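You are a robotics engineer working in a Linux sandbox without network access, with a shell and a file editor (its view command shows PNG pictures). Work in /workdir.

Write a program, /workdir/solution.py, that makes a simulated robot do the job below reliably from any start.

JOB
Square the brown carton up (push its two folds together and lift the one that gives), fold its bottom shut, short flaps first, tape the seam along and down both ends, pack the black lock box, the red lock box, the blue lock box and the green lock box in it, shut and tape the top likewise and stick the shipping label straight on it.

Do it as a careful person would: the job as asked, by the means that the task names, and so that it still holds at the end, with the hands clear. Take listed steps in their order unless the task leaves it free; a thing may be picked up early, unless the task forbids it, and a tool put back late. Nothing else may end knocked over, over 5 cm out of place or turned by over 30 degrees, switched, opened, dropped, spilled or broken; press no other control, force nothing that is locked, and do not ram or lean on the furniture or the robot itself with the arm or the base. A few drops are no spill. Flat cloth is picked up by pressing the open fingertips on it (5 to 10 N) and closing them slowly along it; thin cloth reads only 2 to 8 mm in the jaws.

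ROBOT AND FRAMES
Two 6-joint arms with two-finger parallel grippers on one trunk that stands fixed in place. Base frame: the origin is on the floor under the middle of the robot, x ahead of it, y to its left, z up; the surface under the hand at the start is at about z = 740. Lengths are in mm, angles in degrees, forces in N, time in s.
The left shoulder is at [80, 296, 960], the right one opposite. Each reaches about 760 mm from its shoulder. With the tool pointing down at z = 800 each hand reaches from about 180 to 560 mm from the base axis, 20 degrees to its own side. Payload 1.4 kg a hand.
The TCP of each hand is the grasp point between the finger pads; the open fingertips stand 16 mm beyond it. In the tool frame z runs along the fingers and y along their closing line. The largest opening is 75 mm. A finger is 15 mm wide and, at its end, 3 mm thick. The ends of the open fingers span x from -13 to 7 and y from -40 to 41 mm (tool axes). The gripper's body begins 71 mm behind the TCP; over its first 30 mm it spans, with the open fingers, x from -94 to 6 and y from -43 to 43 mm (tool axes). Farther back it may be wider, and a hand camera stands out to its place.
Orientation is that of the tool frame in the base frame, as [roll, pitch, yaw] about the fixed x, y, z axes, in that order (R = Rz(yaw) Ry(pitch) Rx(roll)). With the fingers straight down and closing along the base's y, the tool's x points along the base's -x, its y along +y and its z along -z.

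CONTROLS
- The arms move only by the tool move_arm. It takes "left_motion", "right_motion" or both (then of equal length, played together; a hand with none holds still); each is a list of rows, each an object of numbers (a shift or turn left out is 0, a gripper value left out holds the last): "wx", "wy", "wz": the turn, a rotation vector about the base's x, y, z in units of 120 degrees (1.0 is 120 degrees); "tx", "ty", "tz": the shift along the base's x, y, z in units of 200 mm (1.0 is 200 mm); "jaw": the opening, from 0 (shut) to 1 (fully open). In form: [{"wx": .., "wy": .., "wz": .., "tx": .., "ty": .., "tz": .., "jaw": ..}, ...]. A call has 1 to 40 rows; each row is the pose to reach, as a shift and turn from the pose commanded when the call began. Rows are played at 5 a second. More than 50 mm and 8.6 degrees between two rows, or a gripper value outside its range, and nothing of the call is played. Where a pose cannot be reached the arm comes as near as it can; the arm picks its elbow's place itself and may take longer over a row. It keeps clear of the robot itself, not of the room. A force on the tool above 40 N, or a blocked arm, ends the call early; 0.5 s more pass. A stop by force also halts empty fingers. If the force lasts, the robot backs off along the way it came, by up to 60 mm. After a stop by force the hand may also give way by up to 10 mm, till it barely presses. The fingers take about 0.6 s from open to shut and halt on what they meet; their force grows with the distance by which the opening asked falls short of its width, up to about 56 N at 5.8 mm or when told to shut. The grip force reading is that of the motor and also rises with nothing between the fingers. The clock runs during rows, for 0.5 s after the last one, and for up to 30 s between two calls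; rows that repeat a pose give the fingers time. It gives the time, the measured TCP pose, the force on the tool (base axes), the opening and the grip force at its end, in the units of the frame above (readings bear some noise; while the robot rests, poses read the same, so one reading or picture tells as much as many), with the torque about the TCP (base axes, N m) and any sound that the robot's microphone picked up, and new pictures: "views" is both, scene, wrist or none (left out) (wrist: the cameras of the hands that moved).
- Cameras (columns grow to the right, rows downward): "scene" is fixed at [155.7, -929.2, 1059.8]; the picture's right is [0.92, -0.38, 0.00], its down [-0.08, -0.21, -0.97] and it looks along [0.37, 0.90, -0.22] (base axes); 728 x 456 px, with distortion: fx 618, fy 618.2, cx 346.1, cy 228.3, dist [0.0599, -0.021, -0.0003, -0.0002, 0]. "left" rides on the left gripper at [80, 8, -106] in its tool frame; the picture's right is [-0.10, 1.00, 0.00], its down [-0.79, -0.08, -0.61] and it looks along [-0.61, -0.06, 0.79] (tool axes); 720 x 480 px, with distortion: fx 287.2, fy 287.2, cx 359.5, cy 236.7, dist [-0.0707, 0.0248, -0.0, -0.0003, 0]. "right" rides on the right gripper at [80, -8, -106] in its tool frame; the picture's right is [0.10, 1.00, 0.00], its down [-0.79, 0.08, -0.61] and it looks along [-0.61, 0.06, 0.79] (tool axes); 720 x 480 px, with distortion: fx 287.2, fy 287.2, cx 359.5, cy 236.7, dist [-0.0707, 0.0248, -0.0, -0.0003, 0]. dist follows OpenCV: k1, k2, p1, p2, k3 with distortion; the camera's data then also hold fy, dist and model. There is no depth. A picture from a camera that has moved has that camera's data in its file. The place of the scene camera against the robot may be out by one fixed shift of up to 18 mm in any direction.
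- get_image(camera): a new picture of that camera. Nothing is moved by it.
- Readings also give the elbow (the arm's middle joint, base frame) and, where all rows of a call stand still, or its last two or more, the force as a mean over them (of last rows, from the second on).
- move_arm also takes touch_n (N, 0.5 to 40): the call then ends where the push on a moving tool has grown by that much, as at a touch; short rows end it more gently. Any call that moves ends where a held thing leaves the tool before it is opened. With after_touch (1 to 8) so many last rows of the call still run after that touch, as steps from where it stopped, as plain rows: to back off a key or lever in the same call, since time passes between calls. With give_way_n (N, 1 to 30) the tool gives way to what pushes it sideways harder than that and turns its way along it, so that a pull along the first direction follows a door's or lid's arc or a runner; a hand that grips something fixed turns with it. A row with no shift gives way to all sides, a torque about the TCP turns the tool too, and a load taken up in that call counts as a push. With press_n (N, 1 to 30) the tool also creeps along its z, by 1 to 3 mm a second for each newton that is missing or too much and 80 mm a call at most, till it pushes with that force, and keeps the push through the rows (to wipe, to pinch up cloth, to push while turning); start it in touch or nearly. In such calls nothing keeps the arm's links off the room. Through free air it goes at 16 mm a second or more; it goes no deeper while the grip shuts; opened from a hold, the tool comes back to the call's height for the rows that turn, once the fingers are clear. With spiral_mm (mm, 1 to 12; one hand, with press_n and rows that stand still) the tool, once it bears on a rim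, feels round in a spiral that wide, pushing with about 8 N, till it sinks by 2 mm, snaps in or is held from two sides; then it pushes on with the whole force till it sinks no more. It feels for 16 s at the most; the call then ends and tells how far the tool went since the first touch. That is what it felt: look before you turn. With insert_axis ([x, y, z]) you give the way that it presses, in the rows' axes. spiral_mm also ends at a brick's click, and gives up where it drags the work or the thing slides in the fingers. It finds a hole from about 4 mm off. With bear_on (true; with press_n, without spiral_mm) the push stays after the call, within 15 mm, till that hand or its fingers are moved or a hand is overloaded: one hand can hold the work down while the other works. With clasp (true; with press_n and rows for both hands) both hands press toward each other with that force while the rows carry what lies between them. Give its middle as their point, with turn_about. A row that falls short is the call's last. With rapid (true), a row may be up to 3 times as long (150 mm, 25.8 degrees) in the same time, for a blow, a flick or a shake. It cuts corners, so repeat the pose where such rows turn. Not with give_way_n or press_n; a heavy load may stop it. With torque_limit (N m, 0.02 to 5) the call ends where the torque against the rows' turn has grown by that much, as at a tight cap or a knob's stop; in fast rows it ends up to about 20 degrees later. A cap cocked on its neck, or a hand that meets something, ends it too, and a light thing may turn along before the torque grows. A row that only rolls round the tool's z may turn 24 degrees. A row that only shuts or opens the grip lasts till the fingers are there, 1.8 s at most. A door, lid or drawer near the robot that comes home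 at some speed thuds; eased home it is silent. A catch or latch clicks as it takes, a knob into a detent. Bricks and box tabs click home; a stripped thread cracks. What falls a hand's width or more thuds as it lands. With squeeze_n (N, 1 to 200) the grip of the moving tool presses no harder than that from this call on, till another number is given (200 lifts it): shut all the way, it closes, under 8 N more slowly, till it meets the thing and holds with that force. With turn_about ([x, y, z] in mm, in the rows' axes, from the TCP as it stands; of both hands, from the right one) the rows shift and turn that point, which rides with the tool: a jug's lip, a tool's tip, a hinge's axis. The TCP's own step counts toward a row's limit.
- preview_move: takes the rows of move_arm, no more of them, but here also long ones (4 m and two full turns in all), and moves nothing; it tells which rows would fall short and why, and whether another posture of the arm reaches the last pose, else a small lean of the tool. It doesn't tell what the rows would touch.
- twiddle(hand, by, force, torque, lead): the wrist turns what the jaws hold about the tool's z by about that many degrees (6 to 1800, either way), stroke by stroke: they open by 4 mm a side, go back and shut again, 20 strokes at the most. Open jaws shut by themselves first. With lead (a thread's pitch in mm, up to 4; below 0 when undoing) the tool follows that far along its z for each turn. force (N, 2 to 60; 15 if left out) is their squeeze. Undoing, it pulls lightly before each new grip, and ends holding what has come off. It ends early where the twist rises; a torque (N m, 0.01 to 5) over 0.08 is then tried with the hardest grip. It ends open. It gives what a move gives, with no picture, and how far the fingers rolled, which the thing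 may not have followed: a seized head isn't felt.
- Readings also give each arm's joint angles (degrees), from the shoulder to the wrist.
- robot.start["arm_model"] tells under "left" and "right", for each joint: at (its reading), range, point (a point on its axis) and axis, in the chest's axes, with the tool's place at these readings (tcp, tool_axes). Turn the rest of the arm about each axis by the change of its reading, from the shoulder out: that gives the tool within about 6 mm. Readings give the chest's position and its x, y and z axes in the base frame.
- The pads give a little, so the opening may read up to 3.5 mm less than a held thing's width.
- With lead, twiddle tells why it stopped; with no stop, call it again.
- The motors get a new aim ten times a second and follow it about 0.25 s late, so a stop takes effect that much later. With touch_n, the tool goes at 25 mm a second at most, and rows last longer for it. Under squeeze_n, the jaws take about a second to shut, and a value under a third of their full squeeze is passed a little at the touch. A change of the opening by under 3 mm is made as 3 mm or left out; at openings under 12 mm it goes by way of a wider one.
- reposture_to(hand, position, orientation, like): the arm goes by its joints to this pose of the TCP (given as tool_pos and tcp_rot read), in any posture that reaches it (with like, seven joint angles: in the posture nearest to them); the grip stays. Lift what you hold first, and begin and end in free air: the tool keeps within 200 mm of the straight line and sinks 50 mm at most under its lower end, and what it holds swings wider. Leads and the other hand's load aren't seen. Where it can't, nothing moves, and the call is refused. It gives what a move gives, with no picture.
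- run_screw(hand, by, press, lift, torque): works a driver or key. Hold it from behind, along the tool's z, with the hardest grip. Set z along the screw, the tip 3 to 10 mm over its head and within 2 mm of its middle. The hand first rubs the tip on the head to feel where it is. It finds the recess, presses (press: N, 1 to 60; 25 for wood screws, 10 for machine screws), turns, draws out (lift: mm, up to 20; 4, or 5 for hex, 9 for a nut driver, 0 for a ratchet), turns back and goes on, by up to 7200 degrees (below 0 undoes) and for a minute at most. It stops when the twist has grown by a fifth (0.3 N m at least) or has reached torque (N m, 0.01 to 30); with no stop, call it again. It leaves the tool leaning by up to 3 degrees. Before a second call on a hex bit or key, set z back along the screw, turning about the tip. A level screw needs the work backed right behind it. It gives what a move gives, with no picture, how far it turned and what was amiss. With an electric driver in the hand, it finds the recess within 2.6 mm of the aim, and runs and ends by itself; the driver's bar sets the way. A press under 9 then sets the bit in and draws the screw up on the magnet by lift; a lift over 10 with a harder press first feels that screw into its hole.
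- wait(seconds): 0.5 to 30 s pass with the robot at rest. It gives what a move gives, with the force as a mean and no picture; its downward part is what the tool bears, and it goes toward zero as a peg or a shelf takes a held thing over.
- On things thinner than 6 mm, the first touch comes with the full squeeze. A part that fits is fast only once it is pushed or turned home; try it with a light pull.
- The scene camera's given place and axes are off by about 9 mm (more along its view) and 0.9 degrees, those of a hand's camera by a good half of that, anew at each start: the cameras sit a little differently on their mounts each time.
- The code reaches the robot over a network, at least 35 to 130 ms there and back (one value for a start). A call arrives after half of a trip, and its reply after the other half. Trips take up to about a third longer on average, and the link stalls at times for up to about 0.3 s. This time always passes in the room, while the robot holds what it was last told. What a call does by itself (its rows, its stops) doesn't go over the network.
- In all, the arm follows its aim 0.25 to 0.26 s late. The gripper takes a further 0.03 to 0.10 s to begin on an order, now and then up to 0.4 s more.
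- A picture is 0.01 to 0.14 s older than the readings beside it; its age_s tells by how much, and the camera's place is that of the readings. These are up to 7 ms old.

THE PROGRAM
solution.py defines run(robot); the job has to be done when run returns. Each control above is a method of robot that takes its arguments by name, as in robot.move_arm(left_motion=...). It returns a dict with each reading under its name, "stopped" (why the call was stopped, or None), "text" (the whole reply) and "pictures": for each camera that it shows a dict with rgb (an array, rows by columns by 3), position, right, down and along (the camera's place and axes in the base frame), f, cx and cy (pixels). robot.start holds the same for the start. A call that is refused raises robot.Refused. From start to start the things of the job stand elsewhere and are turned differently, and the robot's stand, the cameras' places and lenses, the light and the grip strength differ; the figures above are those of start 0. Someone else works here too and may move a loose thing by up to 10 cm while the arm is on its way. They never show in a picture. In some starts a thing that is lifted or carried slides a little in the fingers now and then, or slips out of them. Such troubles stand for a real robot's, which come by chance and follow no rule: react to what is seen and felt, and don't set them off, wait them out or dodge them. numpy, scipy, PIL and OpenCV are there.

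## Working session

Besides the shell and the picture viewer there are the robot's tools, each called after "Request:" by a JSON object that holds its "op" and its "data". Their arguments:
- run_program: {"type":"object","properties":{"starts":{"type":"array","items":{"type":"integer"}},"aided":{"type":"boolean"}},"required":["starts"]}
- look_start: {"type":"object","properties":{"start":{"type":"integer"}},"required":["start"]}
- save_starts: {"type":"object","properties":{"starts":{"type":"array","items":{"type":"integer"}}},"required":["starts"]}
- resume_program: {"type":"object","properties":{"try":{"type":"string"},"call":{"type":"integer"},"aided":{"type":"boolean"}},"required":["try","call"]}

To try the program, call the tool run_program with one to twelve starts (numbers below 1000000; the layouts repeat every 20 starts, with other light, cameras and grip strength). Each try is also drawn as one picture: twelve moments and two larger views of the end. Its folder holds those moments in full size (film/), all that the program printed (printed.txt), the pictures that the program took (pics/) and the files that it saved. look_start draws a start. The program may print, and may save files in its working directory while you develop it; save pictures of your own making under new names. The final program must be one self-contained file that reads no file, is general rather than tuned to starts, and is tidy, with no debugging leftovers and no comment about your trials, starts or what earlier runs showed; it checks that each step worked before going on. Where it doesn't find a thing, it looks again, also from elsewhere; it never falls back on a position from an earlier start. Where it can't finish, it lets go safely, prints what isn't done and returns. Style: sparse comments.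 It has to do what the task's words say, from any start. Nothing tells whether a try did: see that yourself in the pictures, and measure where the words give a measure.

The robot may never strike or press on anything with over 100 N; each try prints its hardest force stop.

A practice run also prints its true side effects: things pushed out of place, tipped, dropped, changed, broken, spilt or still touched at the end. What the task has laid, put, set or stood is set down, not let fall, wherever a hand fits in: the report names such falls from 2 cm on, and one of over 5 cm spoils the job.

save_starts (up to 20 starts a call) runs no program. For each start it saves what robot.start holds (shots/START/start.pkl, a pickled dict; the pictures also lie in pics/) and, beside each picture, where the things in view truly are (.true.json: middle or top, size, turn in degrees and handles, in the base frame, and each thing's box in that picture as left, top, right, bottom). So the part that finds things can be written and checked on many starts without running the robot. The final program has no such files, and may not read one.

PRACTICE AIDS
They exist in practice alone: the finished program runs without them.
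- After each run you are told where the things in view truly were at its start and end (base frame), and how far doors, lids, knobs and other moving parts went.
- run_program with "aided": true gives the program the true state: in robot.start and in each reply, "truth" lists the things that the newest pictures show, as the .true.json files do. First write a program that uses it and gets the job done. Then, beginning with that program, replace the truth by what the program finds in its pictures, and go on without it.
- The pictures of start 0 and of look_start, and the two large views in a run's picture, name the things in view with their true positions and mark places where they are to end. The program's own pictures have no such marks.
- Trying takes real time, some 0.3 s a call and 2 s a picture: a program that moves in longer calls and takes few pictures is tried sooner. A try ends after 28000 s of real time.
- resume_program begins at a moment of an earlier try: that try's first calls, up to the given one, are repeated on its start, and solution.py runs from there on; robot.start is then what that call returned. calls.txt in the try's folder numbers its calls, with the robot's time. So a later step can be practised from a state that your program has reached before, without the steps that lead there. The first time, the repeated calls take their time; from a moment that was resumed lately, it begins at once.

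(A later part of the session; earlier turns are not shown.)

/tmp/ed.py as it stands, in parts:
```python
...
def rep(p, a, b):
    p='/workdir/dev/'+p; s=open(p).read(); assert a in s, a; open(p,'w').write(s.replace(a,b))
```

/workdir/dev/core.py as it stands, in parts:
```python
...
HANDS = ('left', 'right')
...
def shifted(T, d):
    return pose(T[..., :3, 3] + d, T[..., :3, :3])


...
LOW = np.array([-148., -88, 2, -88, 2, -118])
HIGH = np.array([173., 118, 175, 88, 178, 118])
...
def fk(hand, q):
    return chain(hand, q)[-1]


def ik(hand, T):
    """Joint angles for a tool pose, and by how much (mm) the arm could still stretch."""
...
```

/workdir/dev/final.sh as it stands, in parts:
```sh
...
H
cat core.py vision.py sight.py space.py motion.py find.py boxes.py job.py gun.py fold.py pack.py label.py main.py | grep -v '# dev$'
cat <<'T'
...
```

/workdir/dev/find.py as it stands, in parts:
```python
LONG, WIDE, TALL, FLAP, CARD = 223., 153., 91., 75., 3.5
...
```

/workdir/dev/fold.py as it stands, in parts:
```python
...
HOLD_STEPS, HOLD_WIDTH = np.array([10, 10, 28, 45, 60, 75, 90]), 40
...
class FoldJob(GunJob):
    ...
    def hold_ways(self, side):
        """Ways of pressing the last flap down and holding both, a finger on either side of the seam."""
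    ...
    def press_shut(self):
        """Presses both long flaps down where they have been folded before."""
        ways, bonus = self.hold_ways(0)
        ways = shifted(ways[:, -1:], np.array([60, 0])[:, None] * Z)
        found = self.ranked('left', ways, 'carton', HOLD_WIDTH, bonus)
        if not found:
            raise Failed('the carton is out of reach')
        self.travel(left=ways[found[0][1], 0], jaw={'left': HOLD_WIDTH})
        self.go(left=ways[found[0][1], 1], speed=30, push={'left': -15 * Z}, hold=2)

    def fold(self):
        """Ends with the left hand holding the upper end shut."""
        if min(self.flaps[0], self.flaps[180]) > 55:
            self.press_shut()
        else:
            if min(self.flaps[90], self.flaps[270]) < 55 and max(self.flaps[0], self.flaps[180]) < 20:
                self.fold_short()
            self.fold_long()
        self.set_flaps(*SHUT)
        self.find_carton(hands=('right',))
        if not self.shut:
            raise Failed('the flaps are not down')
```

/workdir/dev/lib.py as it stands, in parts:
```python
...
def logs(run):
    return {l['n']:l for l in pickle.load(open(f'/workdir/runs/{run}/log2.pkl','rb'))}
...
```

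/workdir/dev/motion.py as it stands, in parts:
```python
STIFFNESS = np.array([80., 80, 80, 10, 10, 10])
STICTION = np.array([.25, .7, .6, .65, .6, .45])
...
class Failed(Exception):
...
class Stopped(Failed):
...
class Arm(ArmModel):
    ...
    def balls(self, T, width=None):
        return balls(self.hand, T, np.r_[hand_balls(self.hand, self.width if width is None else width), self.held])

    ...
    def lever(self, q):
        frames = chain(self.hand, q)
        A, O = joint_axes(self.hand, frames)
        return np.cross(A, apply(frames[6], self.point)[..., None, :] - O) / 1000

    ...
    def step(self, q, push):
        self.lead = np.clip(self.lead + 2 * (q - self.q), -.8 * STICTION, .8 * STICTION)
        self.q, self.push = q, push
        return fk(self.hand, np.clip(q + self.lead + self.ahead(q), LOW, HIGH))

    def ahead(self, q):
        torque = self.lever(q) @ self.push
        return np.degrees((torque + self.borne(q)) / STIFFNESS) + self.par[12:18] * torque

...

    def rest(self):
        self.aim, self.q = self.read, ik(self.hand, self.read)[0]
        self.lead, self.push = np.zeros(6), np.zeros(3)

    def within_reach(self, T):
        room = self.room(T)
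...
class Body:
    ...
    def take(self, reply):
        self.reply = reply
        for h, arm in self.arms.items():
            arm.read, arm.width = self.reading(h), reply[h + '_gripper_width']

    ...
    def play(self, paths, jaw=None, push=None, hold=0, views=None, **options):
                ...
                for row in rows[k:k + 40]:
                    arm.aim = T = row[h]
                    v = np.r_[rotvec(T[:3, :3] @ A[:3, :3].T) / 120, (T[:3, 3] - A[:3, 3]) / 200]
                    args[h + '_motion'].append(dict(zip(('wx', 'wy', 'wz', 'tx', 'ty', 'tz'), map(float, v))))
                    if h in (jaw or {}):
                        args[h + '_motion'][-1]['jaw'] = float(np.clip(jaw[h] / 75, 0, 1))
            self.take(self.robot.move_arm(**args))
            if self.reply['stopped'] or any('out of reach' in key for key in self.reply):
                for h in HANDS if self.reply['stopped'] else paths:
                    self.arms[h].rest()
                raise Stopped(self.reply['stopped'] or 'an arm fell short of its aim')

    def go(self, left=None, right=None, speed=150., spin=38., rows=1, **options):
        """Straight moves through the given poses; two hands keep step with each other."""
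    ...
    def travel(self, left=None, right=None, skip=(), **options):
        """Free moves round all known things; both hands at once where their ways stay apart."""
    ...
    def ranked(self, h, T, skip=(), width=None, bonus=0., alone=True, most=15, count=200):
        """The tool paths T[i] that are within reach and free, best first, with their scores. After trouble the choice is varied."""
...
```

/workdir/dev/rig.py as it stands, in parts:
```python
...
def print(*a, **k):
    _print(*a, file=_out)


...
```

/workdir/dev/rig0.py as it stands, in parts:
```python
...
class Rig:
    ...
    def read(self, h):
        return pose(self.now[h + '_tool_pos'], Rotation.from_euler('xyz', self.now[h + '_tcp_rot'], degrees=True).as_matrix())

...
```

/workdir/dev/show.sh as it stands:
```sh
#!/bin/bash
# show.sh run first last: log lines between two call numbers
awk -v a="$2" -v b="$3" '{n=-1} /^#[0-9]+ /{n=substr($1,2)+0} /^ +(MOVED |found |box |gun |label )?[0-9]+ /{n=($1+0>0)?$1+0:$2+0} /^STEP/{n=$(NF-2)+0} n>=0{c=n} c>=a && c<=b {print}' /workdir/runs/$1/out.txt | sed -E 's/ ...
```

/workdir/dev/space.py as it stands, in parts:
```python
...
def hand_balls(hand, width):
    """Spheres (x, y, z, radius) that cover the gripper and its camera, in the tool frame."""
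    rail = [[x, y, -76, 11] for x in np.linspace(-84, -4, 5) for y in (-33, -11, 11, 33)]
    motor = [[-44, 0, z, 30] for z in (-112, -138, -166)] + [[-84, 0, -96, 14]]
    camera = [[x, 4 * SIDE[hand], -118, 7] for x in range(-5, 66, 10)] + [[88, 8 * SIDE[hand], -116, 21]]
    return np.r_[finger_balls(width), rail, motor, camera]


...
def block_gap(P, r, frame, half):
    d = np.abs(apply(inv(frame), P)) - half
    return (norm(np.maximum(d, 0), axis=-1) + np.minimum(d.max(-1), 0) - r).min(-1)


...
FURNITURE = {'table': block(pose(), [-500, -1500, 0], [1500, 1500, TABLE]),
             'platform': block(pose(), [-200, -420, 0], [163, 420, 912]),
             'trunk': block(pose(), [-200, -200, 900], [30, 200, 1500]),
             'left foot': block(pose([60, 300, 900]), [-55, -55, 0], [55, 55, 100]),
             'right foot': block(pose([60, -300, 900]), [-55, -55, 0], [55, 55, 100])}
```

Request:
{"op": "resume_program", "data": {"try": "085_start247", "call": 126, "aided": true}}

```text
start 247: the program ran to its end; ended at 351 s after 10 calls; force stops 0; side effects: ct gun is still touched; picture: runs/086_start247/film.png
truly, at the start (base frame, mm): brown carton middle [523.0, -95.0, 742.0], turned -87.0 degrees; black lock box middle [445.0, 103.0, 758.0], turned -2.0 degrees; brown carton inside top [483.0, -97.0, 818.0], turned -87.0 degrees; red lock box middle [380.0, 206.0, 758.0], turned 46.0 degrees; blue lock box middle [571.0, 100.0, 758.0], turned 88.0 degrees; green lock box middle [486.0, 235.0, 758.0], turned 84.0 degrees; shipping label middle [693.0, 87.0, 815.0], turned -74.0 degrees; brown carton left bottom flap middle [441.0, -64.0, 748.0], turned to 0.0 degrees (shut 90.0, open 0.0); brown carton front bottom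 flap middle [439.0, -100.0, 742.0], turned to 0.0 degrees (shut 90.0, open 0.0); brown carton back bottom flap middle [448.0, -249.0, 751.0], turned to 0.0 degrees (shut 90.0, open 0.0); brown carton left wall middle [520.0, -60.0, 748.0], turned to 2.0 degrees (shut 90.0, open 0.0); brown carton right bottom flap middle [454.0, -284.0, 744.0], turned to -0.0 degrees (shut 90.0, open 0.0); brown carton back wall middle [532.0, -244.0, 751.0], turned to 178.0 degrees (shut 90.0, open 0.0); brown carton left top flap middle [600.0, -55.0, 748.0], turned to 0.0 degrees (shut 90.0, open 0.0); brown carton right wall middle [534.0, -280.0, 744.0], turned to 2.0 degrees (shut 90.0, open 0.0); brown carton front top flap middle [606.0, -90.0, 742.0], turned to 0.0 degrees (shut 90.0, open 0.0)
truly, at the end (base frame, mm): brown carton middle [386.0, -172.0, 861.0], turned -47.0 degrees; black lock box middle [445.0, 103.0, 758.0], turned -2.0 degrees; brown carton inside top [442.0, -119.0, 901.0], turned -47.0 degrees; red lock box middle [380.0, 206.0, 758.0], turned 46.0 degrees; blue lock box middle [571.0, 100.0, 758.0], turned 88.0 degrees; green lock box middle [486.0, 235.0, 758.0], turned 84.0 degrees; shipping label middle [693.0, 87.0, 815.0], turned -74.0 degrees; blue tape gun middle [559.0, -264.0, 1137.0], turned -161.0 degrees; brown carton front bottom flap middle [408.0, -151.0, 930.0], turned to 52.6 degrees (shut 90.0, open 0.0); brown carton back bottom flap middle [477.0, -88.0, 930.0], turned to 52.7 degrees (shut 90.0, open 0.0); brown carton left bottom flap middle [392.0, -66.0, 905.0], turned to 87.4 degrees (shut 90.0, open 0.0); brown carton right bottom flap middle [493.0, -173.0, 905.0], turned to 87.4 degrees (shut 90.0, open 0.0); brown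 carton left wall middle [366.0, -38.0, 861.0], turned to 89.6 degrees (shut 90.0, open 0.0); brown carton back wall middle [499.0, -67.0, 861.0], turned to 90.4 degrees (shut 90.0, open 0.0); brown carton right wall middle [519.0, -201.0, 861.0], turned to 89.6 degrees (shut 90.0, open 0.0); brown carton left top flap middle [367.0, -39.0, 782.0], turned to 1.2 degrees (shut 90.0, open 0.0)
truly, parts that move: brown carton left bottom flap turns from 90 (shut) to 0 (open) degrees: 0 at the start, 0 to 120.2 on the way, 87.4 at the end; brown carton front bottom flap turns from 90 (shut) to 0 (open) degrees: 0 at the start, -2.5 to 90.3 on the way, 52.6 at the end; brown carton back bottom flap turns from 90 (shut) to 0 (open) degrees: 0 at the start, -14.4 to 90.3 on the way, 52.7 at the end; brown carton left wall turns from 90 (shut) to 0 (open) degrees: 2 at the start, 2 to 134.6 on the way, 89.6 at the end; brown carton right bottom flap turns from 90 (shut) to 0 (open) degrees: -0 at the start, -0 to 121 on the way, 87.4 at the end; brown carton back wall turns from 90 (shut) to 0 (open) degrees: 178 at the start, 45 to 178 on the way, 90.4 at the end; brown carton left top flap turns from 90 (shut) to 0 (open) degrees: 0 at the start, 0 to 1.2 on the way, 1.2 at the end; brown carton right wall turns from 90 (shut) to 0 (open) degrees: 2 at the start, 2 to 135 on the way, 89.6 at the end
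```

```bash
cd /workdir; cut -c1-260 runs/086_start247/out.txt | grep -v -E "^(left|right)_(torque|gripper|finger|elbow)|chest|allow a turn|truth"
```

```text
resumed 126 338.4
#127 t=339.3 (1) | l [ 432.  -110.1  942.3] err [ 2.5 -2.5  6.7] F [-0.6  0.6 -0.4] w 40.0 stops so far: 1
time: 339.3
left_tool_pos: [419.2, -103.8, 956.8]
left_tcp_rot: [176.2, 69.8, 129.2]
left_contact_force: [-0.1, 2.1, 0.3]
left_joint angles: [49.1, 20.4, 0.0, 113.4, -23.6, 92.1, -0.6]
right_tool_pos: [566.2, -237.3, 1071.9]
right_tcp_rot: [179.9, 61.6, -137.6]
right_contact_force: [0.6, -1.1, -1.6]
right_joint angles: [-3.1, 18.7, 0.0, 79.4, 29.6, 51.1, -25.9]
stops so far: 1
#128 t=340.2 (3) | l [ 432.3 -109.8  942.4] err [ 2.8 -2.2  6.8] F [-0.6  0.5 -0.4] w 40.0 | r [ 523.2 -222.7  876.7] err [ 1.  -1.1  0.5] F [ 0.2  0.2 -0.5] w 21.9 stops so far: 1
time: 340.2
left_tool_pos: [419.5, -103.5, 956.9]
left_tcp_rot: [176.2, 69.8, 129.2]
left_contact_force: [0.7, -1.0, 1.0]
left_joint angles: [49.0, 20.4, 0.0, 113.5, -23.6, 92.1, -0.6]
right_tool_pos: [566.7, -238.5, 1072.5]
right_tcp_rot: [-179.9, 61.7, -137.5]
right_contact_force: [-6.4, 1.0, -6.7]
right_joint angles: [-3.2, 18.7, 0.0, 79.3, 29.6, 51.1, -25.8]
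stops so far: 1
#129 t=341.5 (5) | r [ 523.  -222.   876.8] err [ 0.8 -0.4  0.6] F [ 0.1  0.1 -0.3] w 21.9 stops so far: 1
#130 t=342.7 (7) | l [422.  -99.  956.7] err [ 1.7 -1.6  0.1] F [-1.9  2.   1. ] w 39.8 stops so far: 1
#131 t=344.4 (10) | l [ 421.3  -96.9 1021.1] err [ 1.   0.5 -5.5] F [-1.6  1.6  1.2] w 39.8 stops so far: 1
#132 t=345.6 (11) | l [ 420.8  -97.3 1021.4] err [ 0.5  0.1 -5.1] F [-1.6  1.6  1.1] w 39.8 | r [ 512.4 -231.1  893.3] err [-0.3 -0.5 -5.1] F [-0.3 -0.3  1. ] w 21.9 stops so far: 1
#133 t=347.4 (14) | r [ 513.1 -231.1  971.8] err [ 0.5 -0.5  3.4] F [ 0.1  0.2 -0.6] w 21.9 stops so far: 1
#134 t=348.7 (15) | l [ 420.8  -97.4 1021.9] err [ 0.5 -0.  -4.6] F [-1.4  1.4  1. ] w 39.8 | r [ 513.3 -230.9  972.1] err [ 0.8 -0.3  3.6] F [ 0.1  0.2 -0.8] w 21.9 stops so far: 1
#135 t=350.1 (17) | l [ 421.5  -97.8 1041.9] err [ 1.3 -0.4 -4.7] F [-1.7  1.7  1.1] w 39.8 stops so far: 1
#136 t=351.4 (19) | r [ 514.4 -231.5  990.2] err [ 1.9 -1.   1.7] F [-0.4  0.  -0.4] w 21.9 heard: snap stops so far: 1
```

```bash
cd /workdir; cat > /tmp/a.py <<'E'
exec(open('/workdir/dev/lib.py').read())
import glob
rows=[]
for f in sorted(glob.glob('/workdir/runs/08[1-5]_start*/log2.pkl')+glob.glob('/workdir/runs/07[0-9]_start*/log2.pkl')):
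    run=f.split('/')[-2]; L=logs(run); first=True
    for n,l in L.items():
        key=[k+str(v) for k,v in l['reply'].items() if 'out of reach' in k]
        for h in HANDS:
            a=l['arms'][h]
            if key and first and h in key[0]:
                P,r=balls(h,a['aim'],hand_balls(h,a['width'])); 
                g={k:block_gap(P[4:],r[4:],*b).round() for k,b in FURNITURE.items() if k!='table'}
                print('SHORT',run,n,key[0][55:],a['aim'][:3,3],g); first=False
            if first and np.any(a['push']):
                P,r=balls(h,a['aim'],hand_balls(h,a['width']))
                rows.append((block_gap(P[4:],r[4:],*FURNITURE['platform']),run,n,h,a['aim'][:3,3],a['push']))
seen=set()
for r in sorted(rows,key=lambda r:r[0]):
    if r[1] not in seen and len(seen)<10: seen.add(r[1]); print(round(r[0]),*r[1:])
E
python3 /tmp/a.py
```

```text
SHORT 070_start5 350 anrow 1 (row 1: the arm would meet the other arm; short by 10.0 mm and 2.0 degrees) [ 327.6   28.6 1026.7] {'platform': np.float64(105.0), 'trunk': np.float64(25.0), 'left foot': np.float64(213.0), 'right foot': np.float64(180.0)}
SHORT 074_start121 174 anrow 21 (row 21: the arm would meet the other arm; short by 9.0 mm and 3.0 degrees) [308.4 156.8 839.1] {'platform': np.float64(23.0), 'trunk': np.float64(93.0), 'left foot': np.float64(89.0), 'right foot': np.float64(242.0)}
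SHORT 074_start142 242 anrow 26 (row 26: the arm would meet the other arm; short by 5.0 mm and 1.0 degrees) [324.7 133.4 829. ] {'platform': np.float64(99.0), 'trunk': np.float64(191.0), 'left foot': np.float64(189.0), 'right foot': np.float64(234.0)}
SHORT 078_start184 192 nrow 3 (row 3: the arm would meet the robot's body; short by 4.0 mm and 0.0 degrees) [254.3 290.2 772.4] {'platform': np.float64(2.0), 'trunk': np.float64(117.0), 'left foot': np.float64(76.0), 'right foot': np.float64(454.0)}
SHORT 081_start227 175 anrow 1 (row 1: the arm can't take that pose from this posture; short by 0.0 mm and 3.0 degrees) [ 492.6 -544.6  749.4] {'platform': np.float64(201.0), 'trunk': np.float64(403.0), 'left foot': np.float64(774.0), 'right foot': np.float64(237.0)}
SHORT 081_start231 112 nrow 1 (row 1: the arm is stretched; short by 0.0 mm and 3.0 degrees) [ 330.7 -298.9  783.1] {'platform': np.float64(82.0), 'trunk': np.float64(127.0), 'left foot': np.float64(242.0), 'right foot': np.float64(125.0)}
SHORT 081_start239 438 anrow 1 (row 1: the arm can't take that pose from this posture; short by 0.0 mm and 3.0 degrees) [  47.  -509.2  761.7] {'platform': np.float64(26.0), 'trunk': np.float64(231.0), 'left foot': np.float64(693.0), 'right foot': np.float64(100.0)}
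SHORT 082_start13 80 anrow 1 (row 1: the arm can't take that pose from this posture; short by 0.0 mm and 9.0 degrees) [ 545.2 -396.8 1037.4] {'platform': np.float64(251.0), 'trunk': np.float64(203.0), 'left foot': np.float64(623.0), 'right foot': np.float64(241.0)}
SHORT 085_start248 41 nrow 2 (row 2: the arm would meet the robot's body; short by 18.0 mm and 3.0 degrees) [254.6 -79.5 698. ] {'platform': np.float64(-16.0), 'trunk': np.float64(86.0), 'left foot': np.float64(225.0), 'right foot': np.float64(91.0)}
SHORT 085_start251 220 anrow 12 (row 12: joint 4 at its end (1 is at the shoulder); short by 5.0 mm and 3.0 degrees) [ 388.5  -87.9 1008.5] {'platform': np.float64(233.0), 'trunk': np.float64(211.0), 'left foot': np.float64(417.0), 'right foot': np.float64(244.0)}
-10 078_start206 385 left [ 324.1 -103.8  846.6] [-8.  -6.6 -3. ]
-9 074_start184 310 left [ 320.1 -112.7  858.6] [-8.1 -6.6 -3. ]
-8 077_start206 404 left [341.8 -85.6 844.5] [-5.6 -4.5 -3. ]
-7 074_start100 289 left [341.5 -84.6 850.5] [-5.3 -4.2 -3. ]
-6 070_start5 305 left [346.7 -81.4 861. ] [-5.6 -4.8 -3. ]
-6 071_start5 305 left [346.7 -81.4 861. ] [-5.6 -4.8 -3. ]
-6 072_start5 305 left [346.7 -81.4 861. ] [-5.6 -4.8 -3. ]
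-6 073_start5 305 left [346.7 -81.4 861. ] [-5.6 -4.8 -3. ]
-6 082_start5 31 left [244.5 -19.5 715.8] [  0.   0. -12.]
-5 085_start249 50 left [262.5 -92.4 701.5] [  0.   0. -12.]
```

```bash
cd /workdir/dev; mkdir -p bak085; cp core.py vision.py sight.py space.py motion.py find.py boxes.py job.py gun.py fold.py pack.py label.py main.py bak085/; cat > /tmp/p.py <<'E'
from ed import *
rep('motion.py','''        self.lead = np.clip(self.lead + 2 * (q - self.q), -.8 * STICTION, .8 * STICTION)
        self.q, self.push = q, push
        return fk(self.hand, np.clip(q + self.lead + self.ahead(q), LOW, HIGH))
''','''        """The next aim. The push is eased where the robot would take the arm to be blocked, or to meet its platform."""
        self.lead, self.q = np.clip(self.lead + 2 * (q - self.q), -.8 * STICTION, .8 * STICTION), q
        for share in np.linspace(1, .6, 9) if push.any() else [0]:
            self.push = share * push
            aim = fk(self.hand, np.clip(q + self.lead + self.ahead(q), LOW, HIGH))
            if not share or np.degrees(np.abs(self.lever(q) @ self.push / STIFFNESS)).max() < 21.5 and self.off_platform(aim) > 3:
                break
        return aim

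    def off_platform(self, T):
        P, r = balls(self.hand, T, hand_balls(self.hand, self.width))
        return block_gap(P[4:], r[4:], *FURNITURE['platform'])
''')
rep('motion.py','''    def rest(self):
        self.aim, self.q = self.read, ik(self.hand, self.read)[0]
        self.lead, self.push = np.zeros(6), np.zeros(3)

''','')
rep('motion.py','''                for h in HANDS if self.reply['stopped'] else paths:
                    self.arms[h].rest()
                raise Stopped(self.reply['stopped'] or 'an arm fell short of its aim')
''','''                reason = self.reply['stopped']
                for h in HANDS if reason else paths:
                    self.aim_anew(h)
                raise Stopped(reason or 'an arm fell short of its aim')

    def aim_anew(self, h):
        """After a stop the robot's own aim is not known; it is set to where the hand is."""
        arm = self.arms[h]
        arm.aim, arm.q, arm.lead = arm.read, ik(h, arm.read)[0], np.zeros(6)
        aim = arm.step(arm.q, 0 * Z)
        with suppress(self.robot.Refused):
            self.take(self.robot.reposture_to(hand=h, position=aim[:3, 3].tolist(), like=list(self.reply[h + '_joint angles']),
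                                              orientation=Rotation.from_matrix(aim[:3, :3]).as_euler('xyz', degrees=True).tolist()))
            arm.aim = aim
''')
rep('fold.py','''        ways, bonus = self.hold_ways(0)
        ways = shifted(ways[:, -1:], np.array([60, 0])[:, None] * Z)
        found = self.ranked('left', ways, 'carton', HOLD_WIDTH, bonus)
        if not found:
            raise Failed('the carton is out of reach')
        self.travel(left=ways[found[0][1], 0], jaw={'left': HOLD_WIDTH})
        self.go(left=ways[found[0][1], 1], speed=30, push={'left': -15 * Z}, hold=2)
''','''        width = np.clip(WIDE + 30 - 2 * FLAP * np.sin(np.radians(min(self.flaps[0], self.flaps[180]))), HOLD_WIDTH, 75)
        ways, bonus = self.hold_ways(0)
        ways = shifted(ways[:, -1:], np.array([75, 35, 0])[:, None] * Z)
        found = self.ranked('left', ways, 'carton', width, bonus)
        if not found:
            raise Failed('the carton is out of reach')
        way = ways[found[0][1]]
        self.travel(left=way[0], jaw={'left': width})
        self.go(left=way[1], speed=40, push={'left': -4 * Z})
        self.go(left=way[2], speed=30, push={'left': -15 * Z}, hold=2)
''')
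rep('fold.py','''        if min(self.flaps[0], self.flaps[180]) > 55:
''','''        if min(self.flaps[0], self.flaps[180]) > 42:
''')
E
PYTHONPATH=. python3 /tmp/p.py; grep -n "\.rest()" *.py | grep -v "^e[0-9]\|old"; cat dry.py | head -80; cd ..; dev/show.sh 085_start256 255 330 | cut -c1-170 | head -50
```

```text
# dry run against a perfect robot and perfect sight: dry.py run call [experiment code]
import os, sys
os.makedirs('/tmp/dry%d' % os.getpid(), exist_ok=True); os.chdir('/tmp/dry%d' % os.getpid())
open('out.txt','w').close()
exec(open('/workdir/solution.py').read())
src, n0 = sys.argv[1], int(sys.argv[2])
class Fake:
    Refused = Exception
    def __init__(s):
        l = [l for l in pickle.load(open(f'/workdir/runs/{src}/log2.pkl','rb')) if l['n']==n0][0]; s.start = dict(l['reply']); s.r = dict(s.start)
    def move_arm(s, **a):
        r = dict(s.r); r.pop('pictures', None); r['truth'] = []
        for h in HANDS:
            if h+'_motion' in a:
                T = fk(h, g.arms[h].q)
                r[h+'_tool_pos'] = list(T[:3,3]); r[h+'_tcp_rot'] = list(Rotation.from_matrix(T[:3,:3]).as_euler('xyz', degrees=True))
                n = len(a[h+'_motion']); j = a[h+'_motion'][-1].get('jaw')
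                if j is not None: r[h+'_gripper_width'] = 75*j or {20: 55, 200: 22, 15: 22}.get(a.get('squeeze_n'), 3 * ('squeeze_n' in a))
        r['time'] = round(r['time']+n*.2+.6,1); r['stopped']=None; r['heard']='rip' if g.carrying=='gun' else None
        s.r = r
        return r
class V:
    T = pose(); hide = lambda *a: 0; hand = 'right'
Seeing.seen = lambda s, *a: [V()]
def _find(self, name, target, spot, views=(), hands=HANDS, far=330., wide=None):
    if not views: self.watch(target, hands, far)
    if name == 'carton':
        K = self.carton; return np.array([*K[:2, 3], bearing(K[:3, 1]) - 90, 0, *self.flaps.values()])
    if name == 'label' and self.carrying: return pose()
    if name == 'label' and self.labelled: return placing(self.label_place())
    if name == "tape gun": return self.gun
    return placing({'flat carton': self.flat, 'tape gun': self.gun, 'label': self.label}.get(name, self.boxes.get(name.split()[0])))
Seeing.find = _find
Shape.fit = lambda s, v, p: (np.array(p, float), 1, 1000 - abs(p[3]))
Shape.carried = lambda s, v, F, *a: (F, 1, 1000)
Shape.fits = []
Rig.wall_angle = lambda s: 0
Shape.spot = lambda s, v, p, *a: p; View.hide = Rig.show_packed = Rig.show_label = Rig.state = Rig.against = Rig.show_box = Rig.show_gun = Rig.frame = Rig.survey = lambda *a: None
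Rig.inspect_carton = Rig.find_carton = Seeing.find_carton; Shape.stays = lambda *a: True
g = Rig(Fake()).resume(src)
g.__dict__.setdefault('home', g.gun); g.__dict__.pop('seen', 0)
try: exec(sys.argv[3]) if len(sys.argv) > 3 else main(g)
except Failed as e: print('FAILED', e)
except Exception as e:
    import traceback; print(traceback.format_exc()[-900:])
_print(''.join(l for l in open('out.txt') if l[0] != '#')[-int(os.environ.get('N', 6000)):], 'end', g.reply['time'], round(time.process_time()), flush=True)
os._exit(0)
STEP 6 packing the boxes 255 629.1 75
 aside left 255 [232.1 360.8 990]
 TIGHT right 256 26 -12.0
Trouble with packing the boxes: no free way for the right hand to [311 188 835]
TROUBLE at 256
 inspect 262 [(0.83, 3100), (0.82, 3094), (0.7, 2274), (0.43, 1792)] (array([421.6, -139.2, 41.3, -1 , -2.9, -1.9, 0.7, -0.9]), 0.82, 3099.85, False, 2)
 K [422.4 -140 787.2] yaw 41.2 rw=90
Not done: packing the boxes, folding and taping the top, labelling, putting the tape gun back, clearing the hands
```

```bash
cd /workdir; cat dev/boxes.py dev/pack.py
```

```text
BOX_MASS, FLAT_PLACE = .2, np.array([465., -90, 0])
BOX_BALLS = np.array([[x, y, 18, 18] for x in (-30, 0, 30) for y in (-10, 10)] +
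                     [[x, y, z, 5] for x in (-43, 0, 43) for y in (-23.5, 23.5) for z in (5, 31)])
BOX_TOUCHES = np.array([[*(heading(a) + s * heading(a + 90)) * BOX / 2 + 18 * Z, *heading(a)] for a in SIDES for s in (-.7, 0, .7)])


def box_grip(lean, offset, way_round=0, depth=17):
    """The tool in a box's frame, its fingers on the long sides."""
    lean, offset, way_round, depth = np.broadcast_arrays(lean, offset, way_round, depth)
    return pose(R=turn(Z, way_round)) @ tip_at(np.stack([offset, 0 * offset, BOX[2] - depth], -1), turn(-Y, lean) @ axes(-Z, x=X))


LEAN, OFFSET, WAY_ROUND, ASKEW = combinations(np.arange(-60, 61, 10), [-20, 0, 20], [0, 180], np.arange(-24, 25, 8))
BOX_GRIPS = box_grip(LEAN, OFFSET, WAY_ROUND, 20)


def over(T):
    """Short ways down to these tool poses."""
    return np.stack([shifted(T @ pose(-35 * Z), 25 * Z), shifted(T, 24 * Z), T], -3)


def askew(side):
    return pose(18 * Z, turn(X, side)) @ pose(-18 * Z)


class Boxes(Seeing):
    """Finds room on the table and moves the lock boxes."""

    def room_for(self, F, lo, hi, skip):
        """How far a footprint at the places F stays from the other things."""
        P = apply(F[..., None, :, :], ring(rectangle(lo[0], hi[0], lo[1], hi[1], 12), 10))
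        return np.min([block_gap(P, 0, *b) for name, b in self.blocks.items() if not name.startswith(('table', *skip))], 0)

    def besides(self, thing):
        return [b for name, b in self.blocks.items() if not name.startswith(('table', thing))]

    def box_gap(self, B, blocks):
        P = apply(B[..., None, :, :], BOX_BALLS[:, :3])
        return np.min([block_gap(P, BOX_BALLS[:, 3], *b) for b in blocks], 0)

    def choose_work_place(self):
        """Where the carton is to stand, and what has to stay free for it."""
        x, y, yaw = combinations([410, 425, 440], np.arange(-165, -84, 10), [WORK_YAW])
        F = pose(np.c_[x, y, 0 * x + TABLE], turn(Z, yaw))
        skip = ('carton', 'platform', *COLOURS)
        room = np.minimum(self.room_for(F, [-90, -120], [155, 120], skip), 50) + np.minimum(self.room_for(F, [-30, -200], [30, 0], (*skip, 'gun')), 50)
        edge = self.on_table(apply(F[:, None], rectangle(-90, 90, -115, 115))).min(1)
        self.work = F[np.argmax(room + np.minimum(edge, 20) * 3 - np.hypot(x - 425, y + 135) / 3)]
        self.zone = block(self.work, [-95, -125, 0], [155, 125, 36])
        print('work', placing(self.work), room.max(), edge.max())  # dev
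        self.make_room([self.zone], [block(place(FLAT_PLACE), [-190, -275, 0], [135, 125, 36])])

    def make_room(self, blocks, spare=()):
        for colour in sorted(set(COLOURS) - set(self.packed), key=lambda c: self.box_gap(self.boxes[c], blocks)):
            if self.box_gap(self.boxes[colour], blocks) < 5:
                self.move_box(colour, self.free_places(colour, [*blocks, *spare]))

    def free_places(self, colour, avoid=(), grip=None):
        """Places for a box on the table, best first; with a grip, those at which the right hand can take it so."""
        x, y, yaw = combinations(np.arange(235, 690, 25), np.arange(-385, 400, 25), np.arange(0, 360 if grip is not None else 180, 20))
        B = pose(np.c_[x, y, 0 * x + TABLE], turn(Z, yaw))
        room = self.box_gap(B, [self.zone, *avoid, *self.besides(colour)])
        sides = self.box_gap(B[:, None] @ pose([[0, 30, 0], [0, -30, 0]]), self.besides(colour)).min(1)
        usable = (room > 18) & (sides > 0) & (self.on_table(B[:, :3, 3]) > 60)
        B, bonus = B[usable], np.minimum(room, 50)[usable] / 10
        if grip is None:
            handy = [np.abs(norm(B[:, :2, 3] - [60, 300 * SIDE[h]], axis=1) - 380) / 40 + np.abs(B[:, 1, 3] - 150) / 60 - bonus for h in HANDS]
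            return B[np.transpose([np.argsort(cost)[:160:4] for cost in handy]).ravel()]
        return B[[i for score, i in self.ranked('right', over(B @ grip), (colour, 'table'), 75, bonus + np.minimum(B[:, 1, 3], 0) / 25)[:120:2]]]

    def hold_box(self, h, grip):
        self.grip = grip
        self.arms[h].hold(grip, BOX_BALLS, 18 * Z, BOX_MASS)

    def take_box(self, h, colour, grip, side=0):
        """False where the box is no longer where it was, or is missed."""
        arm, above = self.arms[h], over(self.boxes[colour] @ askew(side) @ grip)[0]
        if not self.arrive({h: above}, lambda views: self.find_box(colour, views), jaw={h: 75}):
            return False
        B, share, length = BOX_TOP.carried([v for v in self.seen() if v.hand == h], self.boxes[colour], [8, 8, 5, .1, .1, 3], np.zeros((1, 6)))
        print('   close', (B - self.boxes[colour])[:3, 3], round(share, 2), round(length))  # dev
        way = over((B if share > .8 and length > 200 else self.boxes[colour]) @ askew(side) @ grip)
        if arm.room(way).min() < 1:
            return False
        self.go(**{h: way[1:]}, speed=60, hold=1)
        if norm(arm.lag) < 12:
            self.stay(h, jaw={h: 0}, hold=4, squeeze_n=20)
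        if not 51 < arm.width < 59 + abs(side) / 2.5:
            self.stay(h, jaw={h: 75}, hold=2)
            self.go(**{h: way[1::-1]}, speed=70)
            return False
        del self.blocks[colour]
        self.carrying = colour
        self.hold_box(h, grip)
        self.go(**{h: way[1::-1]}, speed=70, hold=1, views='wrist')
        self.check_box(h)
        return True

    def check_box(self, h):
        """Looks how the box sits in the fingers."""
        arm = self.arms[h]
        if arm.width < 45:
            raise Failed(f'the {self.carrying} box has left the fingers')
        B, slips = arm.now @ inv(self.grip), [[x, 0, z, 0, 0, 0] for x in (0, -8, 8) for z in (0, -6)]
        seen, share, length = BOX_TOP.carried(self.seen(False), B, [10, 1.5, 5, 1.5, 6, 1.5], slips)
        print('   in hand', self.carrying, (inv(B) @ seen)[:3, 3], rotvec((inv(B) @ seen)[:3, :3]), round(share, 2), round(length))  # dev
        if share > .8 and length > 100:
            along = B @ pose(apply(inv(B) @ seen, 36 * Z) * X)
            self.hold_box(h, inv(along if near(along @ pose(36 * Z), seen @ pose(36 * Z), 5, 6) else seen) @ arm.now)
        self.show_box(h, self.carrying)  # dev

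    def holds(self, h, colour, B, count=200):
        """The grips by which a hand can take a box that lies at B, best first."""
        ease = -np.abs(ASKEW) - np.abs(LEAN) / 15 - np.abs(OFFSET) / 10
        return self.ranked(h, over(B @ askew(ASKEW) @ BOX_GRIPS), (colour, 'table'), 75, ease, False, 8, count)

    def plan_move(self, colour, places):
        options = []
        for h in HANDS:
            found = self.holds(h, colour, self.boxes[colour])
            if not found or not len(places):
                continue
            score, i = np.array(found[:40]).T
            k, j = combinations(np.arange(len(i)), np.arange(2 * len(places)))
            i, goals = i.astype(int)[k], places[j // 2] @ pose(R=turn(Z, 180. * (j % 2)))
            options += [(s, h, BOX_GRIPS[i[n]], ASKEW[i[n]], goals[n])
                        for s, n in self.ranked(h, over(goals @ BOX_GRIPS[i]), (colour, 'table'), 70, score[k] - j / 24, False, count=20)[:1]]
        return max(options, key=lambda o: o[0], default=None)

    def plan_nudge(self, name, F, middle, balls, touches, lengths, worth, least):
        """The push or pull with shut fingers, at one of the touches (point, way out), that leaves the thing at F at the place of most worth."""
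        P, middle, points, options = apply(F, balls[:, :3]), apply(F, middle), apply(F, touches[:, :3]), []
        gyration, top = .66 * np.sqrt(((points - middle)[:, :2] ** 2).sum(1).mean()), (P[:, 2] + balls[:, 3]).max() - 6
        azimuth, tilt, roll = combinations(np.arange(-120, 121, 20), np.arange(-20, 61, 10), [0, 90, -90])
        R = facing(azimuth, tilt, 0, roll)
        for k, length in zip(*combinations(np.arange(len(points)), lengths)):
            out = heading(bearing(F[:3, :3] @ touches[k, 3:]))
            lever = np.cross(out, points[k] - middle)[2] / gyration
            slide = length / 4 / (1 + lever ** 2)
            step = pose(middle - slide * out, turn(Z, np.degrees(slide * lever / gyration))) @ pose(-middle)
            moves = np.array([np.linalg.matrix_power(step, n) for n in (0, 0, 1, 2, 3, 4, 4, 4)])
            moved = apply(moves[:, None], P)
            gaps = np.min([block_gap(moved, balls[:, 3], *b) for b in self.besides(name)], 0)
            value = worth(moves[-1] @ F) if gaps.min() > min(gaps[0], 5) - 1 and self.on_table(apply(moves[-1], middle)) > 60 else least
            overhang = (top - points[k, 2]) * np.maximum(R[:, :, 2] @ out / -R[:, 2, 2], 0)
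            tips = points[k] + (overhang[:, None] + [20, 20, 10, 10, 10, 10, 24, 24])[..., None] * out + np.outer([50, 0, 0, 0, 0, 0, 0, 50], Z)
            for h in HANDS if value > least else ():
                ways = tip_at(apply(moves, tips), R[:, None])
                i = np.flatnonzero(self.arms[h].room(ways[:, [0, 1, 6]]).min(1) > 2)
                i = i[ball_gap(*self.arms[h].balls(ways[i][:, [0, 1, 6]], 0), moved[[0, 1, 6]], balls[:, 3]).min(1) > 2]
                options += [(value + score, h, ways[i[j]], moves[-1] @ F)
                            for score, j in self.ranked(h, ways[i], (name,), 0, -(np.abs(tilt) / 10 + overhang / 5)[i], False, 8, 1)[:1]]
        print('nudge', name, placing(F), len(options), [(o[0], o[1], placing(o[3])) for o in sorted(options, key=lambda o: -o[0])[:1]])  # dev
        return max(options, key=lambda o: o[0])[1:] if options else None

    def nudge(self, plan, put, find):
        h, way, goal = plan
        if self.arrive({h: way[0]}, find, jaw={h: 0}):
            self.go(**{h: way[1]}, speed=60)
            self.go(**{h: way[2:6]}, speed=30, push={h: unit(way[5, :3, 3] - way[4, :3, 3])}, hold=1)
            self.go(**{h: way[6:]}, speed=60, push={h: 0 * Z})
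            put(goal)
            find()

    def nudge_box(self, colour):
        """Pushes a box that the fingers cannot take as it lies to where they can. False where no push does that."""
        worth = lambda B: max([score for h in HANDS for score, i in self.holds(h, colour, B, 1)], default=-99)
        plan = self.plan_nudge(colour, self.boxes[colour], 18 * Z, BOX_BALLS, BOX_TOUCHES, [25, 50], worth, -99)
        if plan:
            self.nudge(plan, partial(self.put_box, colour), partial(self.find_box, colour))
        return bool(plan)

    def move_box(self, colour, places):
        """Sets a box down at one of these places, the earlier the better. False where it cannot be done."""
        for attempt in range(5):
            self.park(*HANDS)
            plan = self.plan_move(colour, places)
            if plan is None:
                if not (len(places) and self.nudge_box(colour)):
                    break
                continue
            score, h, grip, side, goal = plan
            print('move', colour, h, score, side, placing(goal))  # dev
            if self.take_box(h, colour, grip, side):
                self.set_box(h, goal)
                return True
        return False

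    def set_box(self, h, goal):
        colour = self.carrying
        self.travel(**{h: over(goal @ self.grip)[0]}, views='wrist')
        self.check_box(h)
        way = over(goal @ self.grip)
        self.go(**{h: way[1:]}, speed=50, hold=1)
        self.put_box(colour, goal)
        self.release(h, 75)
        self.go(**{h: way[1::-1]}, speed=80, hold=1, views='wrist')
        self.find_box(colour, self.seen())


SLOTS = ((False, 1), (False, -1), (True, 1), (True, -1))


class PackJob(FoldJob):
    def inside(self, x, y, z, tilt, yaw):
        """A box in the carton, by its middle and that middle's height over the floor."""
        x, y, z, tilt, yaw = np.broadcast_arrays(x, y, z + FLOOR - TALL / 2 - self.below, tilt, yaw)
        return self.carton @ pose(np.stack([x, y, z], -1), turn(-Y, tilt) @ turn(Z, yaw)) @ pose(-18 * Z)

    def in_carton(self, B):
        return apply(inv(self.carton), apply(B, 18 * Z))

    def slot_ways(self, slot, grips):
        """For each grip, the best way of lowering a box into a corner of the carton: score, grip, the box's way and the least gap on it."""
        (far, end), arm = slot, self.right
        x, y, tilt, way_round, layer = (a[:, None] for a in combinations(
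            [22, 28, 34] if far else [-18, -12, -6], [54] if end > 0 else np.arange(-60, -46, 3), [10, 15, 20] if far else [-4, 0, 4], [90, -90], [0, 37]))
        share, heights = np.array([0, .35, .75, 1, 1]), np.array([195, 145, 100, 62, 21]) + layer * np.array([0, 0, 0, .4, 1])
        B = self.inside(x * share, y * (.6 + .4 * share), heights + np.abs(tilt) / 2, 15 + (tilt - 15) * np.minimum(1.6 * share, 1), way_round)
        walls = [b for name, b in self.blocks.items() if name.startswith(('carton wall', 'carton flap', *self.packed))]
        loose = self.box_gap(B, walls).min(1)
        usable = (layer[:, 0] > 0) == (loose[layer[:, 0] == 0].max() < -3)
        others = tuple(name for name in self.blocks if not name.startswith(('carton wall', 'carton flap', 'leaflet', *self.packed)))
        found = []
        for grip in grips:
            room = arm.room(B @ grip).min(1)
            i = np.flatnonzero((room > 1) & usable)
            if len(i):
                with arm.supposing(held=NOTHING):
                    gap = self.clearance('right', B[i] @ grip, others, 63, True).min(1)
                score = np.minimum(gap, 7) + np.minimum(loose[i], 7) + np.minimum(room[i], 8) / 2 - np.abs(tilt[i, 0]) / 10 - x[i, 0] * (not far) / 8
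                k = score.argmax()
                found.append((score[k], grip, B[i[k]], min(gap[k], loose[i[k]])))
                self.info = np.array([gap[k], loose[i[k]], room[i[k]], x[i[k], 0], y[i[k], 0], tilt[i[k], 0], way_round[i[k], 0], layer[i[k], 0]])  # dev
        if not found:
            raise Failed('no way into the carton')
        return sorted(found, key=lambda f: -f[0])

    def draw_near(self, colour):
        """The shut fingers draw a box to the near wall."""
        x, y, z = self.in_carton(self.boxes[colour])
        tilt, lean, off, way_round = (a[:, None] for a in combinations([0, 4, 8, 12], np.arange(0, 25, 4), np.arange(-20, 21, 5), [90, -90]))
        tips = np.stack(np.broadcast_arrays([x + 20, x + 42, x + 42, -16, -6, -6], (y + off) * [.6, 1, 1, 1, 1, .6], z + np.array([150, 40, 6, 6, 40, 150])), -1)
        ways = self.carton @ tip_at(tips, turn(-Y, np.maximum(tilt, [8, 0, 0, 0, 0, 0])) @ turn(Z, way_round) @ turn(-Y, lean) @ axes(-Z, x=X))
        gap = self.clearance('right', ways, ('carton inside', colour), 0, True).min(1)
        aside = np.maximum(np.abs(off - way_round / 15) - 8, 0)[:, 0]
        i = np.argmax(np.where(self.right.room(ways).min(1) > 1, np.minimum(gap, 6) - aside / 2, -99))
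        print('draw', gap[i], [a[i, 0] for a in (tilt, lean, off, way_round)])  # dev
        if not self.arrive({'right': ways[i, 0]}, self.find_carton, jaw={'right': 0}):
            return
        self.go(right=ways[i, 1:3], speed=90, hold=1)
        if norm(self.right.lag) < 12:
            self.go(right=ways[i, 3], speed=35, push={'right': -self.carton[:3, 0]}, hold=2)
            self.state('drawn', apply(inv(self.carton), self.right.tip), self.right.exerted())  # dev
            self.go(right=ways[i, 4:], speed=110, push={'right': 0 * Z})
            self.put_box(colour, self.inside(-45, y, 18, 0, 90))
        else:
            self.go(right=ways[i, 1::-1], speed=110)

    def look_inside(self):
        """Finds the carton and the boxes on its floor anew."""
        self.find_carton()
        K, unseen = self.carton, list(self.packed)
        panels = [(K @ flap_pose(side, 0), K @ flap_pose(side, angle), (LONG if side % 180 == 0 else WIDE) / 2) for side, angle in self.flaps.items()]
        for look in ((250, 85, 0), (260, 75, 50), (260, 75, -50)):
            for view in self.watch(apply(K, -10 * Z), ('right',), *look) if unseen else ():
                view.hide(pose(), [np.r_[apply(W, [[0, -a, -TALL], [0, a, -TALL]]), apply(F, [[0, -a, FLAP], [0, a, FLAP]])]
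                                   for W, F, a in panels if apply(inv(W), view.T[:3, 3])[0] > 0], 3)
                for colour in list(unseen):
                    others = [self.boxes[c][:2, 3] for c in self.packed if c != colour]
                    right = lambda p: all(norm(p[:2] - q) > 48 for q in others) and (np.abs(self.in_carton(place(p))[:2]) < [55, 85]).all()
                    p = PACKED_TOP.spot([view], placing(self.boxes[colour]), (.75, 100), 60, np.arange(-45, 46, 7.5), right)
                    print('   inside', self.count, colour, [(round(f[1], 2), round(f[2])) for f in PACKED_TOP.fits])  # dev
                    if p is not None:
                        self.put_box(colour, place(p, TABLE + FLOOR))
                        unseen.remove(colour)
        self.show_packed()  # dev
        print('unseen', unseen)  # dev

    def pack_box(self, colour, slot):
        lean, offset = combinations([16, 20, 24], [-28, -20, -12, -4, 4])
        for attempt in range(8):
            self.set_up()
            options = [(o[0] - abs(apply(o[1], TIP)[0]) / 30, o[1]) for o in self.slot_ways(slot, box_grip(lean, offset, 0, 16))]
            score, grips = map(np.array, zip(*sorted((o for o in options if o[0] > max(o[0] for o in options) - 1.5), key=lambda o: -o[0])))
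            both = (pose(R=turn(Z, [0, 180.]))[:, None] @ grips).reshape(-1, 4, 4)
            found = self.ranked('right', over(self.boxes[colour] @ both), (colour, 'table'), 75, np.tile(score, 2), most=10)
            if not found:
                if not self.move_box(colour, self.free_places(colour, [block(self.carton, *outline(self.below)[[0, -1]])], grips[0])):
                    break
                continue
            twin, i = divmod(found[0][1], len(grips))
            self.put_box(colour, self.boxes[colour] @ pose(R=turn(Z, 180. * twin)))
            self.park('left')
            if self.take_box('right', colour, grips[i]):
                if self.enter(slot, -2 - 3 * attempt):
                    return
                self.set_box('right', self.boxes[colour])
        raise Failed(f'the {colour} box cannot be packed')

    def enter(self, slot, least):
        """Lowers the box in the hand into the carton. False where there is no way in as it sits in the fingers."""
        for attempt in range(5):
            score, grip, way, gap = self.slot_ways(slot, [self.grip])[0]
            print('slot', self.carrying, round(score, 1), self.info, apply(grip, TIP), rotvec(grip[:3, :3] @ axes(-Z, x=X).T))  # dev
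            if gap < least:
                return False
            there = self.arrive({'right': way[0] @ grip}, self.find_carton)
            self.check_box('right')
            if there and near(grip, self.grip, 3, 3):
                way = way @ self.grip
                self.go(right=way[1:4], speed=70, spin=25)
                if norm(self.right.lag) < 12:
                    self.leave_box(way)
                    return True
                self.go(right=way[2::-1], speed=70, spin=25)
                self.inspect_carton()
        return False

    def leave_box(self, way):
        colour = self.carrying
        self.go(right=way[4], speed=40, hold=1)
        self.show_box('right', colour)  # dev
        B = self.right.now @ inv(self.grip)
        self.release('right', 63)
        self.put_box(colour, place([*apply(B, 18 * Z)[:2], bearing(B[:3, 0])], TABLE + FLOOR))
        self.packed.append(colour)
        self.go(right=way[3::-1], speed=110)

    def seek_box(self, colour):
        """Finds a box that has left the fingers, on the table or in the carton."""
        with suppress(Failed):
            self.find_box(colour)
        if self.taped and (np.abs(self.in_carton(self.boxes[colour])[:2]) < [WIDE / 2, LONG / 2]).all():
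            self.packed.append(colour)
            self.look_inside()

    def pack(self):
        for colour, (far, end) in zip(COLOURS, SLOTS):
            if colour not in self.packed:
                self.pack_box(colour, (far, end))
                if far:
                    self.look_inside()
            for attempt in range(3):
                if not far and len(self.packed) < 3 and -36 < self.in_carton(self.boxes[colour])[0] < 20:
                    self.draw_near(colour)
                    self.look_inside()
```

```bash
cd /workdir; G="Trouble|TROUBLE|STEP|in hand|gun [0-9]|found.*carton|inspect|sealed|MOVED" W=190 dev/show.sh 085_start258 105 300 | head -70; sed -n '/def clasp/,/def shift_carton/p' dev/job.py | tail -22
```

```text
 found 112 carton [439.2 -124.5 860.5] 43.0 shear -0.2 [91 90 90 90] [(0.98, 1620)] err [0.8 1.4 -0.8 0.4]
 in hand gun [2.1 0.1 -2.2]
 gun 115 21.8 ('err', array([-0.3, 3.3, 1.9]), 0.8, 0) F [0.4 0.2 -0.7]
 in hand gun [3.7 0.1 -7]
 gun 117 21.8 ('err', array([-3 , -5.2, 0.1]), 94.5, 92) F [0.1 -0.1 0.3]
Trouble with folding and taping the bottom: the tape gun has slid in the fingers
TROUBLE at 117
 MOVED 123 brown carton [-22 17 0] -4 90
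 inspect 123 [(0.72, 1700), (0.54, 1213), (0.66, 1555), (0.89, 2460), (0.34, 536), (0.73, 1699)] (array([418.6, -111.8, 38.3, -0.5, 54.3, 74.7, 53.2, 91.1]), 0.90, 2377.14, False, 75.0)
STEP 4 folding and taping the bottom 130 330.8 53
 found 131 carton [420.4 -109.7 860.5] 38.8 shear -2.2 [54 80 51 90] [(0.92, 3384)] err [2 0.4 -0.7 0.2]
 found 132 carton [420.4 -109.7 860.5] 38.8 shear -2.2 [54 80 51 90] [(0.91, 2673)] err [1.9 0.4 -0.7 0.1]
 MOVED 141 brown carton [-34 -16 0] -7 90
 found 164 carton [390.2 -134.3 860.5] 31.1 shear 0.9 [90 90 89 90] [(0.99, 1629)] err [1.7 1.5 -0.8 -0.6]
 in hand gun [2.2 0.3 -2.3]
 gun 167 21.8 ('err', array([0.5, 2.4, 2]), 0.1, 0) F [0.4 0.3 -0.8]
 in hand gun [6.6 0.1 -6.9]
 gun 169 21.8 ('err', array([-3.5, -3.8, 1.6]), 57.6, 93) F [-0.1 -0.3 -0]
Trouble with folding and taping the bottom: the tape gun has slid in the fingers
TROUBLE at 169
 inspect 175 [(0.86, 1922), (0.52, 1024), (0.54, 1137), (0.97, 2656), (0.42, 602), (0.84, 1911)] (array([389.6, -134.5, 31.4, -0.5, 54.4, 84.4, 52.8, 90.7]), 0.96, 2663.62, False, 75.0)
STEP 4 folding and taping the bottom 182 438.6 65
 found 183 carton [390.9 -133.9 860.5] 31.4 shear -2.1 [56 77 52 92] [(0.92, 3269)] err [2.5 -0.1 -0.7 -0.4]
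 found 184 carton [390.9 -133.9 860.5] 31.4 shear -2.1 [56 77 52 92] [(0.87, 1939)] err [2.4 0 -0.7 -0.4]
 MOVED 187 brown carton [55 -8 1] 6 90
 found 190 carton [441.3 -134.8 860.5] 38.0 shear -1.6 [55 72 52 91] [(0.91, 3314)] err [1.3 0.2 -0.7 0.3]
 found 191 carton [441.3 -134.8 860.5] 38.0 shear -1.6 [55 72 52 91] [(0.87, 2356)] err [1.2 0.2 -0.7 0.3]
 MOVED 200 brown carton [-34 -15 -1] -6 90
 found 223 carton [412 -157.9 860.5] 31.3 shear -0.3 [90 90 89 90] [(0.98, 1655)] err [2 1.3 -0.8 -0.1]
 in hand gun [4.1 0.1 -2]
 gun 226 21.8 ('err', array([-0.6, 0.9, 1.4]), 0.6, 0) F [0.5 0.5 -1]
 in hand gun [5.1 0 -1.9]
 gun 228 21.8 ('err', array([1.2, -1 , 0.9]), 22.2, 90) F [-0.2 -0.4 0.2]
 MOVED 257 brown carton [44 -15 0] 15 90
 MOVED 258 brown carton [11 -2 -1] 3 90
 MOVED 261 brown carton [14 -2 -1] 4 90
 found 272 carton [460.3 -149.2 860.5] 55.6 shear -0.6 [89 90 89 90] [(0.24, 864), (0.95, 3313), (0.42, 1374), (0.83, 3100), (0.3, 1193)] err [-1.1 2.2 -0.7 0.4]
sealed 1 True
STEP 5 turning it over 272 625.3 77
Trouble with turning it over: no hold to turn the carton by
TROUBLE at 272
 inspect 278 [(0.94, 3212), (0.56, 2120), (0.44, 1656), (0.29, 1207), (0.68, 1576), (0.93, 3228)] (array([462.7, -149.9, 55.6, 0.2, 91.1, 89.8, 91.2, 89.9]), 0.94, 3212.44, False, 75.0)
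STEP 5 turning it over 279 642.8 81
Trouble with turning it over: no hold to turn the carton by
TROUBLE at 279
 inspect 285 [(0.94, 3168), (0.57, 2150), (0.44, 1640), (0.36, 1422), (0.65, 1521), (0.95, 3169)] (array([462.1, -149.5, 56 , -0 , 90.6, 90 , 90.8, 89.9]), 0.94, 3169.38, False, 75.0)
STEP 5 turning it over 286 662.2 86
Trouble with turning it over: no hold to turn the carton by
TROUBLE at 286
 inspect 292 [(0.9, 3508), (0.65, 2447), (0.53, 1885), (0.38, 1669), (0.7, 1702), (0.91, 3490)] (array([461.8, -148.9, 55.6, -0.1, 89.9, 89.9, 88 , 89.9]), 0.91, 3490.12, False, 75.0)
STEP 5 turning it over 293 680.7 90
Trouble with turning it over: no hold to turn the carton by
TROUBLE at 293
 inspect 299 [(0.9, 3409), (0.67, 2481), (0.56, 2014), (0.4, 1753), (0.69, 1710), (0.9, 3472)] (array([461.6, -148.8, 55.9, -0.3, 89.4, 89.9, 89.4, 89.6]), 0.93, 3468.08, False, 75.0)
STEP 5 turning it over 300 698.3 94
            return False
        print('lay', score, [(azimuth[i], tilt[i], roll[i]) for i in chosen], [r[0] for r in ranks.values()])  # dev
        at = lambda k: {h: ways[h][i, k] for h, i in zip(HANDS, chosen)}
        inward = lambda k, n: {h: -n * s * path[k, :3, 1] for h, s in SIDE.items()}
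        if not self.arrive(at(-2), self.find_carton, jaw={h: 0 for h in HANDS}):
            return True
        for h, i in zip(HANDS, chosen):
            self.arms[h].point = points[h][i]
        self.go(**at(0), speed=25)
        for leg, hold in (([0], 1), *legs):
            self.go(**at(leg), speed=28, spin=12, rows=8, push=inward(leg[-1], force), hold=hold)
            self.state(self.count, self.left.lag, self.right.lag)  # dev
            if abs(norm(self.left.tip - self.right.tip) - LONG) > 18:
                raise Failed('the carton has left the fingertips')
        self.go(**at(len(path) - 1), rows=6, push=inward(-1, 0))
        self.go(**at(-1), speed=50)
        self.left.point = self.right.point = TIP
        self.put_carton(goal, OPEN if below != self.below else self.flaps.values(), below)
        self.find_carton()
        return True

    def shift_carton(self, F):
```

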